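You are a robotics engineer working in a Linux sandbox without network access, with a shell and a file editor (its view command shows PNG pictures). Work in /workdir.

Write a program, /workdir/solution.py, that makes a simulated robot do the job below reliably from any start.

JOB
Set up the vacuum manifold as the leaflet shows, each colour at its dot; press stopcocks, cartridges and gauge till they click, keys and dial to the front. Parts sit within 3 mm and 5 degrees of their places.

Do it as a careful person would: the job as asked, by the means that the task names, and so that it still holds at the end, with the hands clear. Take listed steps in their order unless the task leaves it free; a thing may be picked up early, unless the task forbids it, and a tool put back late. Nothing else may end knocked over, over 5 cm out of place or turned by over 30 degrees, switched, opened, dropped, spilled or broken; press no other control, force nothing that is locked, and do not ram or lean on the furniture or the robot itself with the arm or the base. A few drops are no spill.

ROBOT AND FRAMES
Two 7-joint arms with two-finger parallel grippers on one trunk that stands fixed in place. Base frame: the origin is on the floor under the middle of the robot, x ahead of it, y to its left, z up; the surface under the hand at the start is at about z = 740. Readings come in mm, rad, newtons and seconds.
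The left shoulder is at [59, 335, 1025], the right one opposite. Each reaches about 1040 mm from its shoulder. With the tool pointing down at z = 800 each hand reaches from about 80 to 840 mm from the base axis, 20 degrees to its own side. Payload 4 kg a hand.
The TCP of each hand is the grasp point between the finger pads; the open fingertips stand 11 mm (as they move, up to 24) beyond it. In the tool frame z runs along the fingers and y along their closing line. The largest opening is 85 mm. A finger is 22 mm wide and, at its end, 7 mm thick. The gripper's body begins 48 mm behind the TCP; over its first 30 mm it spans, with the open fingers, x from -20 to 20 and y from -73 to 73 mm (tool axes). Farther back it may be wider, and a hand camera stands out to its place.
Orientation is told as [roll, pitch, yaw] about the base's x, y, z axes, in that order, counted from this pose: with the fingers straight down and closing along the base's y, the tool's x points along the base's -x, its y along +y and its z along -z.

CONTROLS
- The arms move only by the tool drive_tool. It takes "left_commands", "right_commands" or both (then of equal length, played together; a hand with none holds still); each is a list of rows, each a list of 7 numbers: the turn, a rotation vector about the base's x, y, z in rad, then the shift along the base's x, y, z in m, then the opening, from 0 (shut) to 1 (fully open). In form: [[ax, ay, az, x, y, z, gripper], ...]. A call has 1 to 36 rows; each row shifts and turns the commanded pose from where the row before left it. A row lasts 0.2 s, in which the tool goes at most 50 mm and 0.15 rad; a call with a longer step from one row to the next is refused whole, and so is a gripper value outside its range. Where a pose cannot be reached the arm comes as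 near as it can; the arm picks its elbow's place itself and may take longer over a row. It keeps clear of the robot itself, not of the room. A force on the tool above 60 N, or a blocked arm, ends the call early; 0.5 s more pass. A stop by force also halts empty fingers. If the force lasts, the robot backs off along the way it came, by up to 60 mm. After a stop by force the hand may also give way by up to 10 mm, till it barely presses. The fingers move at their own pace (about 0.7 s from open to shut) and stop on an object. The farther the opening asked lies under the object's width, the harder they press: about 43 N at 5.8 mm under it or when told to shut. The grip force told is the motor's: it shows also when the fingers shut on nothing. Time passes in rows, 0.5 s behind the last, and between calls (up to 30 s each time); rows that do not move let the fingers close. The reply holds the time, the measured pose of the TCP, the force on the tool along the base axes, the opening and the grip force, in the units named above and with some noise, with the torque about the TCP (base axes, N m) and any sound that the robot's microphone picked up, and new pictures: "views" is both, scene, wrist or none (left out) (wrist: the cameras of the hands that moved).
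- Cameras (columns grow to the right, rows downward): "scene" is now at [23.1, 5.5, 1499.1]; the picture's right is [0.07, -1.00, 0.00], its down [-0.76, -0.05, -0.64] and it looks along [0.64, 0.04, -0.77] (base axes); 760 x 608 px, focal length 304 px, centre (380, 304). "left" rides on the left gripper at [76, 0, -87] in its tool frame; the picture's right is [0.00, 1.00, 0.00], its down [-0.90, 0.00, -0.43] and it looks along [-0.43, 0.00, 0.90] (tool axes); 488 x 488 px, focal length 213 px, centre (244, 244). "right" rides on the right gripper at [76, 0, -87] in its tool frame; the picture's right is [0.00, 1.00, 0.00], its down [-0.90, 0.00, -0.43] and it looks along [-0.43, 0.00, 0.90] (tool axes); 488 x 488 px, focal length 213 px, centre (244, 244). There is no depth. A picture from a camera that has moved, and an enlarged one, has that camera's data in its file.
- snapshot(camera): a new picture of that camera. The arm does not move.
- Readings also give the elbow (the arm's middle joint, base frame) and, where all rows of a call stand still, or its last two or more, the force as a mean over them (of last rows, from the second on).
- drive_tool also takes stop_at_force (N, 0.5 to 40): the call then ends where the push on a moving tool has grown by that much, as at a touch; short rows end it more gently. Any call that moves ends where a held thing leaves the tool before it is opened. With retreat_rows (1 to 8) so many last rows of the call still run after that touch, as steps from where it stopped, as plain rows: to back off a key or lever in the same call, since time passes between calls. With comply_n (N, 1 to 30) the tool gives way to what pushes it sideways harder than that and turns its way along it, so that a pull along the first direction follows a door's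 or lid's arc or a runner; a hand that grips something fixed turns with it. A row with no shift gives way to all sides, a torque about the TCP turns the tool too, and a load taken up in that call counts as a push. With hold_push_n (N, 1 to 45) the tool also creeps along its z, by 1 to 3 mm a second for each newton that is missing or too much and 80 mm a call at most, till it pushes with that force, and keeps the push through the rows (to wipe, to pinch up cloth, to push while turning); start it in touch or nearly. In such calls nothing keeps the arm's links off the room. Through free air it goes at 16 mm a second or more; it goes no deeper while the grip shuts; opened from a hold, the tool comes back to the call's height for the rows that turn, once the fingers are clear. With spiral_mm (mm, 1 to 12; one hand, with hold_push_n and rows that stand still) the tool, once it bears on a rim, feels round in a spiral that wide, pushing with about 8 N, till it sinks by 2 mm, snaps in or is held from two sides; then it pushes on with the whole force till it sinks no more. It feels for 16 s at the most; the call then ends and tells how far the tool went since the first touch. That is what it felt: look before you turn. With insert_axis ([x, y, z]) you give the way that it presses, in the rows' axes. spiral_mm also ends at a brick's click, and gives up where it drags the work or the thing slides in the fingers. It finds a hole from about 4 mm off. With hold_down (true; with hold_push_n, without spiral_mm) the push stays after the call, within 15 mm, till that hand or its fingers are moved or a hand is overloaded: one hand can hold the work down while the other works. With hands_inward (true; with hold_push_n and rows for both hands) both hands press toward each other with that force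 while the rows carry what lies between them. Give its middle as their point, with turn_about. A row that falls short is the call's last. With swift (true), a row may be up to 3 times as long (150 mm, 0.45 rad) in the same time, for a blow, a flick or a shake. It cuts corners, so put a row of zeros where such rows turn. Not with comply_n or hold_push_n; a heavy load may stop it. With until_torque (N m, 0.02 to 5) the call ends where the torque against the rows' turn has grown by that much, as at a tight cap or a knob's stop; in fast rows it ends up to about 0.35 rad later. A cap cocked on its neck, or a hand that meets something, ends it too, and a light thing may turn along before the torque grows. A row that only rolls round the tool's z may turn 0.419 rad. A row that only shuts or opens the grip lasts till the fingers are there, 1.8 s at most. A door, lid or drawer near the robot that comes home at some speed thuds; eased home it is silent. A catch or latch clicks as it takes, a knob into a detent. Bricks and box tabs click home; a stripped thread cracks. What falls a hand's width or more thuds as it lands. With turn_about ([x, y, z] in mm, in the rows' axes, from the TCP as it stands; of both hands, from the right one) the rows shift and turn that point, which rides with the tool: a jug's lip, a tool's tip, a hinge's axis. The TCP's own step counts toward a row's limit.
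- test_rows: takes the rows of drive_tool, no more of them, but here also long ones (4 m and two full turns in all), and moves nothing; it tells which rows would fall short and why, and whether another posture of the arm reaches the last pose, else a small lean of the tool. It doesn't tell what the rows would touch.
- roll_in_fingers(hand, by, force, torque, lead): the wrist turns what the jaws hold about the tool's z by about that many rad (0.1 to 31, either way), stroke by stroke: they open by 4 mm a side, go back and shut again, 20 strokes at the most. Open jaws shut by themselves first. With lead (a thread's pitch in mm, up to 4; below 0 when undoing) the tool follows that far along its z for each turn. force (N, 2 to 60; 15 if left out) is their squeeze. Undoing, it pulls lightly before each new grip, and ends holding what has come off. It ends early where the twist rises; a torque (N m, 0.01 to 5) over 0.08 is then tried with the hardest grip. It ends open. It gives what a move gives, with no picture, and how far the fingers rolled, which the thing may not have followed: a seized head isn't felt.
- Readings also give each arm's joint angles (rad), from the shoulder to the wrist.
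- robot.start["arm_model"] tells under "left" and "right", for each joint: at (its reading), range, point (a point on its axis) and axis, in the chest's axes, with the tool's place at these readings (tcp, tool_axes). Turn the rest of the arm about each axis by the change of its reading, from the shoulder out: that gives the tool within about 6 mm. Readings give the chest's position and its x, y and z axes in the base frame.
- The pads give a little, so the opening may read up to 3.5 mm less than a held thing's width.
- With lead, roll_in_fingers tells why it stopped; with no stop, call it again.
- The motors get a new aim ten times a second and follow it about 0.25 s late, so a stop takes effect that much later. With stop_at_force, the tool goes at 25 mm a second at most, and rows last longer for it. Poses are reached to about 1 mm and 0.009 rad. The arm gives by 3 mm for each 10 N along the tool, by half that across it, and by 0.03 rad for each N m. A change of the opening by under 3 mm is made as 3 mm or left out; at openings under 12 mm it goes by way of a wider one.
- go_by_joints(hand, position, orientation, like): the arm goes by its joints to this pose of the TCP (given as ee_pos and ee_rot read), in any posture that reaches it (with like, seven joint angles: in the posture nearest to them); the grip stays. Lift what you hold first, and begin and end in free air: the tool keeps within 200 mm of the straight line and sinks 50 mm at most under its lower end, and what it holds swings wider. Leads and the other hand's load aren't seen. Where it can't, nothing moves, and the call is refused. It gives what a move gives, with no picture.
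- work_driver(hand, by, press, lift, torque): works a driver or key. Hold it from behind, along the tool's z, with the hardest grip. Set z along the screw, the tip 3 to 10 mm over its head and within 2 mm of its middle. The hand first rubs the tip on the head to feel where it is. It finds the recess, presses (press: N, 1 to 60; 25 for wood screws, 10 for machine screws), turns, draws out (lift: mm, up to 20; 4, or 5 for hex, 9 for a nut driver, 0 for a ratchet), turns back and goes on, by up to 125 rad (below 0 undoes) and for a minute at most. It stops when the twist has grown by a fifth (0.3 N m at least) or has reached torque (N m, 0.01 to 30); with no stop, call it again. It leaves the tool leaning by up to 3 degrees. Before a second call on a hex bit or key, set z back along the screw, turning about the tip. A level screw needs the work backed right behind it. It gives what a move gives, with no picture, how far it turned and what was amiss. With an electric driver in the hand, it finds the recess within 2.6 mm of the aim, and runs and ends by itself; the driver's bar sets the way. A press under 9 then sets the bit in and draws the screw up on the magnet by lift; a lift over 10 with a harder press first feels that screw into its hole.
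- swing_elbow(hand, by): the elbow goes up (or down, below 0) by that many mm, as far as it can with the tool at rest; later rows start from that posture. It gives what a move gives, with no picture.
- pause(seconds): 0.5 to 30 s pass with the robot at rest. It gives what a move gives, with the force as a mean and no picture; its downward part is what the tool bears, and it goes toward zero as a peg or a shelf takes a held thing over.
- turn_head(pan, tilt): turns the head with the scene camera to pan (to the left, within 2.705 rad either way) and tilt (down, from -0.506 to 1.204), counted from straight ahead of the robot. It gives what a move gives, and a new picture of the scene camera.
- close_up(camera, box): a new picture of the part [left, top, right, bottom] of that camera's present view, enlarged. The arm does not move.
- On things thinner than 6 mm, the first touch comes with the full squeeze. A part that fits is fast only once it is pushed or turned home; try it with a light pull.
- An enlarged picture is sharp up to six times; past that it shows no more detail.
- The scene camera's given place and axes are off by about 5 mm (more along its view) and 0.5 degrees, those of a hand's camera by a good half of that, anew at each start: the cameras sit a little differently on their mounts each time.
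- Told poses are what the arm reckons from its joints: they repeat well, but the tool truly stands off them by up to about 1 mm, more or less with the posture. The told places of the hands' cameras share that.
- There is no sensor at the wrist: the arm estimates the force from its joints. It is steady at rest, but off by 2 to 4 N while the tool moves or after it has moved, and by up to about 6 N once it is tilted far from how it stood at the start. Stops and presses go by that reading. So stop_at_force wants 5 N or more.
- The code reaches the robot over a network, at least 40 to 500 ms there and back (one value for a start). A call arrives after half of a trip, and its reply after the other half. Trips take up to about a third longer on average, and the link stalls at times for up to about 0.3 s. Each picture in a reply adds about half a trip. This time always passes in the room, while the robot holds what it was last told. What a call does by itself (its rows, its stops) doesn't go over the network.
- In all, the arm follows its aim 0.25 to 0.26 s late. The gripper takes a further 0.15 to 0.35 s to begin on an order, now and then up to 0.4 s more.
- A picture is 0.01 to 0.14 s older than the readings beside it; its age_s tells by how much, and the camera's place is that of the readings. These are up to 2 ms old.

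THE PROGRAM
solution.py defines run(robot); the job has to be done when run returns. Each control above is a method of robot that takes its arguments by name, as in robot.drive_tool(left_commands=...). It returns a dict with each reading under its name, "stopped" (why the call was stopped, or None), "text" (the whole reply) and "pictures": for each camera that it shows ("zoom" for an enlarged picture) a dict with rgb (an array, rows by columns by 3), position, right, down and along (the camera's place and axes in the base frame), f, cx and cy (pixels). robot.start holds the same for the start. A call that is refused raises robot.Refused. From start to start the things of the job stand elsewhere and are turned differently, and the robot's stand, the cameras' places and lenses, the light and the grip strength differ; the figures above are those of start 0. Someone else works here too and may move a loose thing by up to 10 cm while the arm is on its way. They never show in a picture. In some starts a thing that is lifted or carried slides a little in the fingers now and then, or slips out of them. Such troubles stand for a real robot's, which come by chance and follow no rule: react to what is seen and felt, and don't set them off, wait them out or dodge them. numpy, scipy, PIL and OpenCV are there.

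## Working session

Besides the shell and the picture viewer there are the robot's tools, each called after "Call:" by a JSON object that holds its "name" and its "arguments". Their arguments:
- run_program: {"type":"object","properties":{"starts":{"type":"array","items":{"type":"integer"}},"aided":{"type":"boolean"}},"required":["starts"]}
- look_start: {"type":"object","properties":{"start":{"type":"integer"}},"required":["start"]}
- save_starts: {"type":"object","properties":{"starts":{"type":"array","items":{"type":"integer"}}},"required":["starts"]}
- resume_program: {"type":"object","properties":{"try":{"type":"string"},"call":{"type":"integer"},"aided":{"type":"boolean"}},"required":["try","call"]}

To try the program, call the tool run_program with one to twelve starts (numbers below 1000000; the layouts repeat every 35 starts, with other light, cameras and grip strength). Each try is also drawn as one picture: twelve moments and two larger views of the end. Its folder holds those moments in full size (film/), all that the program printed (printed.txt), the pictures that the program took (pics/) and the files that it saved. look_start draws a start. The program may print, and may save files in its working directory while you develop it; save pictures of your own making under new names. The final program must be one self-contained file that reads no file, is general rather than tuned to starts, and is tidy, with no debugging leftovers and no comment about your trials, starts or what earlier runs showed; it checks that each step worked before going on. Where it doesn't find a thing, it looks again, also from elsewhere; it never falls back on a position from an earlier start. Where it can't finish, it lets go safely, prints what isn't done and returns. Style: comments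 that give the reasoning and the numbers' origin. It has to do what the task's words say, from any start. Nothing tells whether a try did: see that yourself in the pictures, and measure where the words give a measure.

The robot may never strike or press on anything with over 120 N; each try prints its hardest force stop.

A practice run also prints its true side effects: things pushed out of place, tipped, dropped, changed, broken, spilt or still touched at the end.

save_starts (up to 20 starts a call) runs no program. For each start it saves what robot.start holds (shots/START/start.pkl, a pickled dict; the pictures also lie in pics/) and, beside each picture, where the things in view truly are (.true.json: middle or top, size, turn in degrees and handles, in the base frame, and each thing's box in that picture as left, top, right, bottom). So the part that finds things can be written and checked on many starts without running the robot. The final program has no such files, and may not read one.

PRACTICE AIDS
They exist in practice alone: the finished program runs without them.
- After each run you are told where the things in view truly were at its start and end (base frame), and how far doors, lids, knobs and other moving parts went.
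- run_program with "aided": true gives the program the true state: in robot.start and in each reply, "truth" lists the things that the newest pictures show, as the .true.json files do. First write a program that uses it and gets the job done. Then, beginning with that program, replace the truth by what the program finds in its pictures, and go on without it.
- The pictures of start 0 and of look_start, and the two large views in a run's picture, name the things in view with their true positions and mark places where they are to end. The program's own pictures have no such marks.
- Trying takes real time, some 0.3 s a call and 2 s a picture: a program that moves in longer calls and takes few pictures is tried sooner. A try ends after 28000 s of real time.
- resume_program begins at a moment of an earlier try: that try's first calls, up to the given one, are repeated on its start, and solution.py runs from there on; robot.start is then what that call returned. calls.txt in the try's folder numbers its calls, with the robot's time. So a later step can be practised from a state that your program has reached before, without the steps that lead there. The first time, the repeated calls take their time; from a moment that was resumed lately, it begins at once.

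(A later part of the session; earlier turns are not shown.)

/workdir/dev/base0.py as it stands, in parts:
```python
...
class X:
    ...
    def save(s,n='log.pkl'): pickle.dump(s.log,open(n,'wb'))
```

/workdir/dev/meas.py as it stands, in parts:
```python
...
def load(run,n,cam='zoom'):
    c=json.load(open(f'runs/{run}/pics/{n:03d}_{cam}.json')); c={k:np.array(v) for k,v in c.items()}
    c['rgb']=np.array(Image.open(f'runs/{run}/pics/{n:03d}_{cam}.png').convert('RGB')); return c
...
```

Call:
{"name": "run_program", "arguments": {"starts": [1,2,5,9,12,14,18], "aided": true}}

```text
start 1: the program ran to its end; ended at 67 s after 33 calls; force stops 0; side effects: none; picture: runs/012_start1/film.png
truly, at the start (base frame, mm): manifold base middle [438.0, 102.0, 759.0], turned 2.0 degrees; red catch vial middle [709.0, 159.0, 766.0], turned -130.0 degrees; yellow catch vial middle [755.0, 98.0, 766.0], turned -12.0 degrees; green catch vial middle [580.0, 246.0, 766.0], turned -110.0 degrees; blue catch vial middle [562.0, -40.0, 766.0], turned 173.0 degrees; black catch vial middle [624.0, 112.0, 766.0], turned 109.0 degrees; glass chamber middle [529.0, 348.0, 775.0], turned -170.0 degrees; manifold top plate middle [528.0, 532.0, 754.0], turned -159.0 degrees; red luer stopcock middle [458.0, -134.0, 765.0], turned -112.0 degrees; red silica cartridge middle [649.0, -266.0, 780.0], turned -92.0 degrees; yellow luer stopcock middle [427.0, -212.0, 765.0], turned -112.0 degrees; yellow silica cartridge middle [653.0, -182.0, 780.0], turned -92.0 degrees; green luer stopcock middle [474.0, -95.0, 765.0], turned -112.0 degrees; green silica cartridge middle [655.0, -140.0, 780.0], turned -92.0 degrees; blue luer stopcock middle [411.0, -251.0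, 765.0], turned -112.0 degrees; blue silica cartridge middle [656.0, -98.0, 780.0], turned -92.0 degrees
truly, at the end (base frame, mm): manifold base middle [438.0, 102.0, 759.0], turned 2.0 degrees; red catch vial middle [709.0, 159.0, 766.0], turned -130.0 degrees; yellow catch vial middle [755.0, 98.0, 766.0], turned -12.0 degrees; green catch vial middle [580.0, 246.0, 766.0], turned -110.0 degrees; blue catch vial middle [562.0, -40.0, 766.0], turned 173.0 degrees; black catch vial middle [624.0, 112.0, 766.0], turned 109.0 degrees; glass chamber middle [529.0, 348.0, 775.0], turned -170.0 degrees; manifold top plate middle [528.0, 532.0, 754.0], turned -159.0 degrees; red luer stopcock middle [458.0, -134.0, 765.0], turned -112.0 degrees; red silica cartridge middle [649.0, -266.0, 780.0], turned -92.0 degrees; yellow luer stopcock middle [427.0, -212.0, 765.0], turned -112.0 degrees; yellow silica cartridge middle [653.0, -182.0, 780.0], turned -92.0 degrees; green luer stopcock middle [474.0, -95.0, 765.0], turned -112.0 degrees; green silica cartridge middle [655.0, -140.0, 780.0], turned -92.0 degrees; blue luer stopcock middle [411.0, -251.0, 765.0], turned -112.0 degrees; blue silica cartridge middle [656.0, -98.0, 780.0], turned -92.0 degrees
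[0.267, 0.377, -0.019, 1.393, 0.007, 1.372, 0.009]
[0.195, 0.312, -0.024, 1.408, 0.007, 1.421, 0.003]
left [-0.339, 0.255, 0.367, 1.73, -0.099, 1.173, 0.122] [160.1, 371.9, 1431.0] 19.9
right [0.047, 0.175, 0.063, 1.822, -0.014, 1.148, 0.026] [133.1, -332.0, 1439.1] 21.6
118.54985458675554 594.7987810196141 204.09969837344832 423.6718560947191
left [-0.401, 0.25, 0.283, 1.73, -0.075, 1.173, 0.096] [155.1, 375.8, 1432.0] 55.2
right [0.101, 0.171, 0.129, 1.827, -0.028, 1.136, 0.04] [133.1, -327.9, 1439.1] 67.2

start 2: the program ran to its end; ended at 59 s after 33 calls; force stops 0; side effects: none; picture: runs/012_start2/film.png
truly, at the start (base frame, mm): manifold base middle [505.0, 147.0, 759.0], turned 170.0 degrees; red catch vial middle [826.0, -83.0, 766.0], turned 5.0 degrees; yellow catch vial middle [688.0, 62.0, 766.0], turned -55.0 degrees; green catch vial middle [729.0, 72.0, 766.0], turned -12.0 degrees; blue catch vial middle [767.0, 120.0, 766.0], turned -83.0 degrees; black catch vial middle [815.0, 35.0, 766.0], turned 51.0 degrees; glass chamber middle [450.0, 312.0, 775.0], turned 175.0 degrees; manifold top plate middle [743.0, 364.0, 754.0], turned -72.0 degrees; red luer stopcock middle [633.0, -97.0, 765.0], turned -83.0 degrees; red silica cartridge middle [768.0, -294.0, 780.0], turned -82.0 degrees; yellow luer stopcock middle [644.0, -181.0, 765.0], turned -83.0 degrees; yellow silica cartridge middle [756.0, -211.0, 780.0], turned -82.0 degrees; green luer stopcock middle [628.0, -56.0, 765.0], turned -83.0 degrees; green silica cartridge middle [750.0, -170.0, 780.0], turned -82.0 degrees; blue luer stopcock middle [649.0, -222.0, 765.0], turned -83.0 degrees; blue silica cartridge middle [744.0, -128.0, 780.0], turned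 -82.0 degrees
truly, at the end (base frame, mm): manifold base middle [505.0, 147.0, 759.0], turned 170.0 degrees; red catch vial middle [826.0, -83.0, 766.0], turned 5.0 degrees; yellow catch vial middle [688.0, 62.0, 766.0], turned -55.0 degrees; green catch vial middle [729.0, 72.0, 766.0], turned -12.0 degrees; blue catch vial middle [767.0, 120.0, 766.0], turned -83.0 degrees; black catch vial middle [815.0, 35.0, 766.0], turned 51.0 degrees; glass chamber middle [450.0, 312.0, 775.0], turned 175.0 degrees; manifold top plate middle [743.0, 364.0, 754.0], turned -72.0 degrees; red luer stopcock middle [633.0, -97.0, 765.0], turned -83.0 degrees; red silica cartridge middle [768.0, -294.0, 780.0], turned -82.0 degrees; yellow luer stopcock middle [644.0, -181.0, 765.0], turned -83.0 degrees; yellow silica cartridge middle [756.0, -211.0, 780.0], turned -82.0 degrees; green luer stopcock middle [628.0, -56.0, 765.0], turned -83.0 degrees; green silica cartridge middle [750.0, -170.0, 780.0], turned -82.0 degrees; blue luer stopcock middle [649.0, -222.0, 765.0], turned -83.0 degrees; blue silica cartridge middle [744.0, -128.0, 780.0], turned -82.0 degrees
[0.11, 0.49, 0.037, 1.358, -0.014, 1.295, 0.024]
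[0.239, 0.257, -0.264, 1.447, 0.068, 1.45, -0.058]
left [-0.374, 0.253, 0.323, 1.728, -0.091, 1.173, 0.11] [158.0, 374.9, 1432.0] 19.1
right [-0.058, 0.175, -0.061, 1.82, 0.012, 1.145, -0.007] [132.0, -340.0, 1439.0] 20.9
111.50041353095514 601.6272494040159 199.67062323949784 426.49656652300615
left [-0.501, 0.25, 0.161, 1.723, -0.051, 1.176, 0.072] [149.1, 384.9, 1432.0] 49.2
right [-0.033, 0.171, -0.033, 1.827, 0.005, 1.136, -0.007] [131.0, -337.9, 1439.1] 58.8

start 5: the program ran to its end; ended at 67 s after 33 calls; force stops 0; side effects: none; picture: runs/012_start5/film.png
truly, at the start (base frame, mm): manifold base middle [515.0, 92.0, 759.0], turned -105.0 degrees; red catch vial middle [729.0, 136.0, 766.0], turned -17.0 degrees; yellow catch vial middle [545.0, 437.0, 766.0], turned 88.0 degrees; green catch vial middle [797.0, 17.0, 766.0], turned 82.0 degrees; blue catch vial middle [664.0, 395.0, 766.0], turned -162.0 degrees; black catch vial middle [737.0, 200.0, 766.0], turned -24.0 degrees; glass chamber middle [547.0, 313.0, 775.0], turned -170.0 degrees; manifold top plate middle [728.0, 345.0, 754.0], turned -91.0 degrees; red luer stopcock middle [507.0, -202.0, 765.0], turned -68.0 degrees; red silica cartridge middle [678.0, -315.0, 780.0], turned -100.0 degrees; yellow luer stopcock middle [538.0, -280.0, 765.0], turned -68.0 degrees; yellow silica cartridge middle [692.0, -232.0, 780.0], turned -100.0 degrees; green luer stopcock middle [492.0, -163.0, 765.0], turned -68.0 degrees; green silica cartridge middle [699.0, -191.0, 780.0], turned -100.0 degrees; blue luer stopcock middle [554.0, -319.0, 765.0], turned -68.0 degrees; blue silica cartridge middle [706.0, -150.0, 780.0], turned -100.0 degrees
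truly, at the end (base frame, mm): manifold base middle [515.0, 92.0, 759.0], turned -105.0 degrees; red catch vial middle [729.0, 136.0, 766.0], turned -17.0 degrees; yellow catch vial middle [545.0, 437.0, 766.0], turned 88.0 degrees; green catch vial middle [797.0, 17.0, 766.0], turned 82.0 degrees; blue catch vial middle [664.0, 395.0, 766.0], turned -162.0 degrees; black catch vial middle [737.0, 200.0, 766.0], turned -24.0 degrees; glass chamber middle [547.0, 313.0, 775.0], turned -170.0 degrees; manifold top plate middle [728.0, 345.0, 754.0], turned -91.0 degrees; red luer stopcock middle [507.0, -202.0, 765.0], turned -68.0 degrees; red silica cartridge middle [678.0, -315.0, 780.0], turned -100.0 degrees; yellow luer stopcock middle [538.0, -280.0, 765.0], turned -68.0 degrees; yellow silica cartridge middle [692.0, -232.0, 780.0], turned -100.0 degrees; green luer stopcock middle [492.0, -163.0, 765.0], turned -68.0 degrees; green silica cartridge middle [699.0, -191.0, 780.0], turned -100.0 degrees; blue luer stopcock middle [554.0, -319.0, 765.0], turned -68.0 degrees; blue silica cartridge middle [706.0, -150.0, 780.0], turned -100.0 degrees
[0.129, 0.33, -0.072, 1.609, 0.024, 1.203, -0.009]
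[0.295, 0.265, -0.197, 1.491, 0.052, 1.396, -0.037]
left [-0.398, 0.255, 0.284, 1.723, -0.077, 1.18, 0.094] [156.9, 377.1, 1432.1] 20.3
right [-0.002, 0.175, 0.007, 1.824, -0.005, 1.14, 0.007] [133.1, -336.0, 1438.8] 22.1
58.258008126078494 645.581732071795 178.89251342636675 450.697581594903
left [-1.48, 0.86, -1.688, 1.703, 0.86, 1.571, -0.883] [76.1, 644.9, 1304.0] 56.0
right [0.079, 0.171, 0.099, 1.829, -0.023, 1.138, 0.035] [133.1, -329.9, 1438.9] 67.1

start 9: the program ran to its end; ended at 60 s after 31 calls; force stops 0; side effects: none; picture: runs/012_start9/film.png
truly, at the start (base frame, mm): manifold base middle [646.0, 90.0, 759.0], turned -96.0 degrees; red catch vial middle [779.0, 24.0, 766.0], turned -148.0 degrees; yellow catch vial middle [784.0, -63.0, 766.0], turned -72.0 degrees; green catch vial middle [491.0, 120.0, 766.0], turned -46.0 degrees; blue catch vial middle [774.0, 186.0, 766.0], turned -152.0 degrees; black catch vial middle [758.0, 95.0, 766.0], turned 158.0 degrees; glass chamber middle [571.0, 412.0, 775.0], turned -66.0 degrees; manifold top plate middle [849.0, 309.0, 754.0], turned -86.0 degrees; red luer stopcock middle [565.0, -165.0, 765.0], turned -77.0 degrees; red silica cartridge middle [680.0, -345.0, 780.0], turned -90.0 degrees; yellow luer stopcock middle [584.0, -247.0, 765.0], turned -77.0 degrees; yellow silica cartridge middle [681.0, -261.0, 780.0], turned -90.0 degrees; green luer stopcock middle [556.0, -124.0, 765.0], turned -77.0 degrees; green silica cartridge middle [681.0, -219.0, 780.0], turned -90.0 degrees; blue luer stopcock middle [593.0, -288.0, 765.0], turned -77.0 degrees; blue silica cartridge middle [681.0, -177.0, 780.0], turned -90.0 degrees
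truly, at the end (base frame, mm): manifold base middle [646.0, 90.0, 759.0], turned -96.0 degrees; red catch vial middle [779.0, 24.0, 766.0], turned -148.0 degrees; yellow catch vial middle [784.0, -63.0, 766.0], turned -72.0 degrees; green catch vial middle [491.0, 120.0, 766.0], turned -46.0 degrees; blue catch vial middle [774.0, 186.0, 766.0], turned -152.0 degrees; black catch vial middle [758.0, 95.0, 766.0], turned 158.0 degrees; glass chamber middle [571.0, 412.0, 775.0], turned -66.0 degrees; manifold top plate middle [849.0, 309.0, 754.0], turned -86.0 degrees; red luer stopcock middle [565.0, -165.0, 765.0], turned -77.0 degrees; red silica cartridge middle [680.0, -345.0, 780.0], turned -90.0 degrees; yellow luer stopcock middle [584.0, -247.0, 765.0], turned -77.0 degrees; yellow silica cartridge middle [681.0, -261.0, 780.0], turned -90.0 degrees; green luer stopcock middle [556.0, -124.0, 765.0], turned -77.0 degrees; green silica cartridge middle [681.0, -219.0, 780.0], turned -90.0 degrees; blue luer stopcock middle [593.0, -288.0, 765.0], turned -77.0 degrees; blue silica cartridge middle [681.0, -177.0, 780.0], turned -90.0 degrees
[0.241, 0.344, -0.005, 1.389, 0.002, 1.408, 0.017]
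[0.082, 0.314, -0.161, 1.463, 0.052, 1.372, -0.037]
left [-0.333, 0.257, 0.37, 1.728, -0.098, 1.178, 0.113] [160.8, 371.1, 1430.9] 20.2
right [-0.068, 0.176, -0.075, 1.82, 0.014, 1.143, -0.017] [133.0, -339.9, 1439.1] 21.9
86.81433515393144 622.4527353172534 191.0055115926029 438.9802562733639
left [-0.396, 0.255, 0.293, 1.723, -0.082, 1.178, 0.11] [157.2, 376.9, 1431.2] 50.0
right [-0.017, 0.173, -0.014, 1.824, 0.003, 1.14, 0.005] [132.0, -337.1, 1439.0] 59.6

start 12: the program ran to its end; ended at 62 s after 33 calls; force stops 0; side effects: none; picture: runs/012_start12/film.png
truly, at the start (base frame, mm): manifold base middle [516.0, 101.0, 759.0], turned 171.0 degrees; red catch vial middle [589.0, 225.0, 766.0], turned 103.0 degrees; yellow catch vial middle [498.0, 257.0, 766.0], turned 52.0 degrees; green catch vial middle [762.0, -26.0, 766.0], turned 165.0 degrees; blue catch vial middle [453.0, 240.0, 766.0], turned -56.0 degrees; black catch vial middle [715.0, 297.0, 766.0], turned 98.0 degrees; glass chamber middle [445.0, 404.0, 775.0], turned -108.0 degrees; manifold top plate middle [588.0, 501.0, 754.0], turned 98.0 degrees; red luer stopcock middle [532.0, -101.0, 765.0], turned -95.0 degrees; red silica cartridge middle [666.0, -198.0, 780.0], turned -75.0 degrees; yellow luer stopcock middle [525.0, -184.0, 765.0], turned -95.0 degrees; yellow silica cartridge middle [644.0, -116.0, 780.0], turned -75.0 degrees; green luer stopcock middle [536.0, -59.0, 765.0], turned -95.0 degrees; green silica cartridge middle [634.0, -76.0, 780.0], turned -75.0 degrees; blue luer stopcock middle [522.0, -226.0, 765.0], turned -95.0 degrees; blue silica cartridge middle [623.0, -35.0, 780.0], turned -75.0 degrees
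truly, at the end (base frame, mm): manifold base middle [516.0, 101.0, 759.0], turned 171.0 degrees; red catch vial middle [589.0, 225.0, 766.0], turned 103.0 degrees; yellow catch vial middle [498.0, 257.0, 766.0], turned 52.0 degrees; green catch vial middle [762.0, -26.0, 766.0], turned 165.0 degrees; blue catch vial middle [453.0, 240.0, 766.0], turned -56.0 degrees; black catch vial middle [715.0, 297.0, 766.0], turned 98.0 degrees; glass chamber middle [445.0, 404.0, 775.0], turned -108.0 degrees; manifold top plate middle [588.0, 501.0, 754.0], turned 98.0 degrees; red luer stopcock middle [532.0, -101.0, 765.0], turned -95.0 degrees; red silica cartridge middle [666.0, -198.0, 780.0], turned -75.0 degrees; yellow luer stopcock middle [525.0, -184.0, 765.0], turned -95.0 degrees; yellow silica cartridge middle [644.0, -116.0, 780.0], turned -75.0 degrees; green luer stopcock middle [536.0, -59.0, 765.0], turned -95.0 degrees; green silica cartridge middle [634.0, -76.0, 780.0], turned -75.0 degrees; blue luer stopcock middle [522.0, -226.0, 765.0], turned -95.0 degrees; blue silica cartridge middle [623.0, -35.0, 780.0], turned -75.0 degrees
[0.096, 0.281, -0.03, 1.651, 0.009, 1.211, 0.009]
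[0.258, 0.361, -0.023, 1.37, 0.012, 1.412, 0.003]
left [-0.386, 0.248, 0.305, 1.733, -0.079, 1.171, 0.103] [155.2, 374.9, 1432.0] 19.0
right [0.065, 0.173, 0.086, 1.824, -0.023, 1.141, 0.03] [132.8, -331.0, 1439.1] 20.7
50.914165300758725 651.106012541273 176.60522115312216 453.9610341041406
left [-0.705, 0.257, -0.101, 1.719, 0.028, 1.169, -0.012] [137.0, 403.0, 1431.8] 50.6
right [0.124, 0.166, 0.152, 1.833, -0.035, 1.138, 0.045] [130.0, -327.1, 1440.0] 61.8

start 14: the program ran to its end; ended at 72 s after 33 calls; force stops 0; side effects: none; picture: runs/012_start14/film.png
truly, at the start (base frame, mm): manifold base middle [490.0, 239.0, 759.0], turned 167.0 degrees; red catch vial middle [710.0, -25.0, 766.0], turned -50.0 degrees; yellow catch vial middle [716.0, 124.0, 766.0], turned 73.0 degrees; green catch vial middle [679.0, -124.0, 766.0], turned -165.0 degrees; blue catch vial middle [790.0, 475.0, 766.0], turned 66.0 degrees; black catch vial middle [635.0, 67.0, 766.0], turned -52.0 degrees; glass chamber middle [495.0, 543.0, 775.0], turned 108.0 degrees; manifold top plate middle [642.0, 501.0, 754.0], turned -97.0 degrees; red luer stopcock middle [423.0, -59.0, 765.0], turned -63.0 degrees; red silica cartridge middle [606.0, -168.0, 780.0], turned -85.0 degrees; yellow luer stopcock middle [461.0, -134.0, 765.0], turned -63.0 degrees; yellow silica cartridge middle [598.0, -85.0, 780.0], turned -85.0 degrees; green luer stopcock middle [404.0, -22.0, 765.0], turned -63.0 degrees; green silica cartridge middle [594.0, -43.0, 780.0], turned -85.0 degrees; blue luer stopcock middle [480.0, -172.0, 765.0], turned -63.0 degrees; blue silica cartridge middle [590.0, -1.0, 780.0], turned -85.0 degrees
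truly, at the end (base frame, mm): manifold base middle [490.0, 239.0, 759.0], turned 167.0 degrees; red catch vial middle [710.0, -25.0, 766.0], turned -50.0 degrees; yellow catch vial middle [716.0, 124.0, 766.0], turned 73.0 degrees; green catch vial middle [679.0, -124.0, 766.0], turned -165.0 degrees; blue catch vial middle [790.0, 475.0, 766.0], turned 66.0 degrees; black catch vial middle [635.0, 67.0, 766.0], turned -52.0 degrees; glass chamber middle [495.0, 543.0, 775.0], turned 108.0 degrees; manifold top plate middle [642.0, 501.0, 754.0], turned -97.0 degrees; red luer stopcock middle [423.0, -59.0, 765.0], turned -63.0 degrees; red silica cartridge middle [606.0, -168.0, 780.0], turned -85.0 degrees; yellow luer stopcock middle [461.0, -134.0, 765.0], turned -63.0 degrees; yellow silica cartridge middle [598.0, -85.0, 780.0], turned -85.0 degrees; green luer stopcock middle [404.0, -22.0, 765.0], turned -63.0 degrees; green silica cartridge middle [594.0, -43.0, 780.0], turned -85.0 degrees; blue luer stopcock middle [480.0, -172.0, 765.0], turned -63.0 degrees; blue silica cartridge middle [590.0, -1.0, 780.0], turned -85.0 degrees
[-0.138, 0.225, -0.288, 1.52, 0.068, 1.405, -0.056]
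[0.56, 0.377, -0.012, 1.278, 0.003, 1.489, 0.005]
left [-0.579, 0.25, 0.059, 1.723, -0.019, 1.169, 0.035] [144.1, 392.1, 1432.1] 20.1
right [0.178, 0.173, 0.216, 1.822, -0.042, 1.15, 0.056] [133.9, -321.9, 1439.0] 23.1
58.61149006570827 644.1872744327345 180.5010406502808 450.6784669829134
left [-0.616, 0.248, 0.021, 1.724, -0.012, 1.168, 0.031] [140.9, 394.1, 1433.0] 57.7
right [0.218, 0.169, 0.26, 1.833, -0.049, 1.138, 0.056] [132.0, -320.0, 1439.0] 71.7

start 18: the program ran to its end; ended at 59 s after 33 calls; force stops 0; side effects: none; picture: runs/012_start18/film.png
truly, at the start (base frame, mm): manifold base middle [654.0, 180.0, 759.0], turned -89.0 degrees; red catch vial middle [619.0, 374.0, 766.0], turned -45.0 degrees; yellow catch vial middle [635.0, 427.0, 766.0], turned -5.0 degrees; green catch vial middle [479.0, -7.0, 766.0], turned 91.0 degrees; blue catch vial middle [559.0, 147.0, 766.0], turned -43.0 degrees; black catch vial middle [859.0, 88.0, 766.0], turned -136.0 degrees; glass chamber middle [563.0, 526.0, 775.0], turned 91.0 degrees; manifold top plate middle [791.0, 501.0, 754.0], turned -81.0 degrees; red luer stopcock middle [613.0, -72.0, 765.0], turned -86.0 degrees; red silica cartridge middle [750.0, -222.0, 780.0], turned -88.0 degrees; yellow luer stopcock middle [619.0, -156.0, 765.0], turned -86.0 degrees; yellow silica cartridge middle [748.0, -138.0, 780.0], turned -88.0 degrees; green luer stopcock middle [611.0, -30.0, 765.0], turned -86.0 degrees; green silica cartridge middle [747.0, -96.0, 780.0], turned -88.0 degrees; blue luer stopcock middle [621.0, -198.0, 765.0], turned -86.0 degrees; blue silica cartridge middle [746.0, -54.0, 780.0], turned -88.0 degrees
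truly, at the end (base frame, mm): manifold base middle [654.0, 180.0, 759.0], turned -89.0 degrees; red catch vial middle [619.0, 374.0, 766.0], turned -45.0 degrees; yellow catch vial middle [635.0, 427.0, 766.0], turned -5.0 degrees; green catch vial middle [479.0, -7.0, 766.0], turned 91.0 degrees; blue catch vial middle [559.0, 147.0, 766.0], turned -43.0 degrees; black catch vial middle [859.0, 88.0, 766.0], turned -136.0 degrees; glass chamber middle [563.0, 526.0, 775.0], turned 91.0 degrees; manifold top plate middle [791.0, 501.0, 754.0], turned -81.0 degrees; red luer stopcock middle [613.0, -72.0, 765.0], turned -86.0 degrees; red silica cartridge middle [750.0, -222.0, 780.0], turned -88.0 degrees; yellow luer stopcock middle [619.0, -156.0, 765.0], turned -86.0 degrees; yellow silica cartridge middle [748.0, -138.0, 780.0], turned -88.0 degrees; green luer stopcock middle [611.0, -30.0, 765.0], turned -86.0 degrees; green silica cartridge middle [747.0, -96.0, 780.0], turned -88.0 degrees; blue luer stopcock middle [621.0, -198.0, 765.0], turned -86.0 degrees; blue silica cartridge middle [746.0, -54.0, 780.0], turned -88.0 degrees
[0.25, 0.447, 0.045, 1.431, -0.017, 1.267, 0.03]
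[0.415, 0.48, 0.075, 1.379, -0.038, 1.285, 0.047]
left [-0.319, 0.251, 0.391, 1.737, -0.108, 1.168, 0.133] [160.0, 369.0, 1432.1] 19.3
right [0.182, 0.169, 0.218, 1.831, -0.042, 1.143, 0.045] [132.0, -322.0, 1438.9] 21.3
66.29124468845117 638.243860353803 182.4944997154028 446.6839799845178
left [-0.52, 0.253, 0.136, 1.721, -0.038, 1.178, 0.056] [148.8, 386.8, 1431.9] 48.8
right [0.197, 0.169, 0.234, 1.831, -0.038, 1.143, 0.045] [132.1, -320.9, 1438.8] 58.8
```

```bash
cd /workdir; ls runs
```

```text
002_start0
003_start0
004_start0
005_start0
006_start0
007_start0
008_start0
009_start0
010_start0
011_start3
012_start1
012_start12
012_start14
012_start18
012_start2
012_start5
012_start9
```

```bash
cd /workdir; cat > dev/data.py <<'EOF'
import pickle,glob,numpy as np
RUNS={3:'011_start3',**{s:f'012_start{s}' for s in (1,2,5,9,12,14,18)}}
def pictures(s):
    L=pickle.load(open(f'runs/{RUNS[s]}/log.pkl','rb')); tiles=[]; wrist=[]; last=None
    for n,k,r in L:
        if 'left_ee_pos' in r: last=r
        if n=='close_up':
            if k['camera']=='scene': tiles.append(r['pictures']['zoom'])
            else: wrist.append((k['camera'],r['pictures']['zoom'],last))
    return tiles,wrist
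def mosaic(tiles):
    cx=max(t['cx'] for t in tiles); cy=max(t['cy'] for t in tiles)
    offs=[(round(cx-t['cx']),round(cy-t['cy'])) for t in tiles]; h,w=tiles[0]['rgb'].shape[:2]
    rgb=np.zeros((max(o[1] for o in offs)+h,max(o[0] for o in offs)+w,3),np.uint8)
    for t,(x,y) in zip(tiles,offs): rgb[y:y+h,x:x+w]=t['rgb']
    return dict(tiles[0],rgb=rgb,cx=cx,cy=cy)
EOF
python3 - <<'EOF'
import sys;sys.path.insert(0,'dev')
from data import *
import cv2
from PIL import Image
out=[]
for s in (1,5,12,18):
    t,w=pictures(s); print([(round(a['f'],2),round(a['cx'],2),round(a['cy'],2)) for a in t]); m=mosaic(t)
    d=np.array([[x,y,740] for x in range(350,850,25) for y in range(-350,550,25)])-m['position']
    u=(m['cx']+m['f']*(d@m['right'])/(d@m['along'])).astype(int);v=(m['cy']+m['f']*(d@m['down'])/(d@m['along'])).astype(int)
    g=np.array([150,140,115])/np.median(m['rgb'][v,u],0); print(g)
    im=cv2.GaussianBlur(m['rgb']*g,(0,0),1.5)[v.min()-150:v.min()+450,u.min()+100:u.min()+1400]
    l=np.log(im+8); c=np.stack([(l[...,0]-l[...,1]-.065)*600+128,(l[...,1]-5)*80+128,(l[...,2]-l[...,1]+.185)*600+128],-1)
    out.append(np.hstack([im,c]).clip(0,255).astype(np.uint8))
Image.fromarray(np.vstack(out)).resize((1950,1800)).save('/tmp/m.png')
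EOF
```

```text
[(1013.6, 905.1, 483.6), (1013.6, 145.1, 483.6), (1013.6, -552.7, 483.6), (1013.6, 905.1, -124.4), (1013.6, 145.1, -124.4), (1013.6, -552.7, -124.4)]
[1.10294118 1.08527132 1.04545455]
[(1251.5, 1112.4, 573.5), (1251.5, 352.4, 573.5), (1251.5, -407.6, 573.5), (1251.5, 1112.4, -34.5), (1251.5, 352.4, -34.5), (1251.5, -407.6, -34.5)]
[1.02739726 0.94594595 0.8778626 ]
[(1278.4, 1140.0, 580.4), (1278.4, 380.0, 580.4), (1278.4, -380.0, 580.4), (1278.4, 1140.0, -27.6), (1278.4, 380.0, -27.6), (1278.4, -380.0, -27.6)]
[1.1627907  1.04477612 0.92741935]
[(1218.5, 1084.7, 559.6), (1218.5, 324.7, 559.6), (1218.5, -435.3, 559.6), (1218.5, 1084.7, -48.4), (1218.5, 324.7, -48.4), (1218.5, -435.3, -48.4)]
[0.99337748 0.98591549 0.93495935]
```

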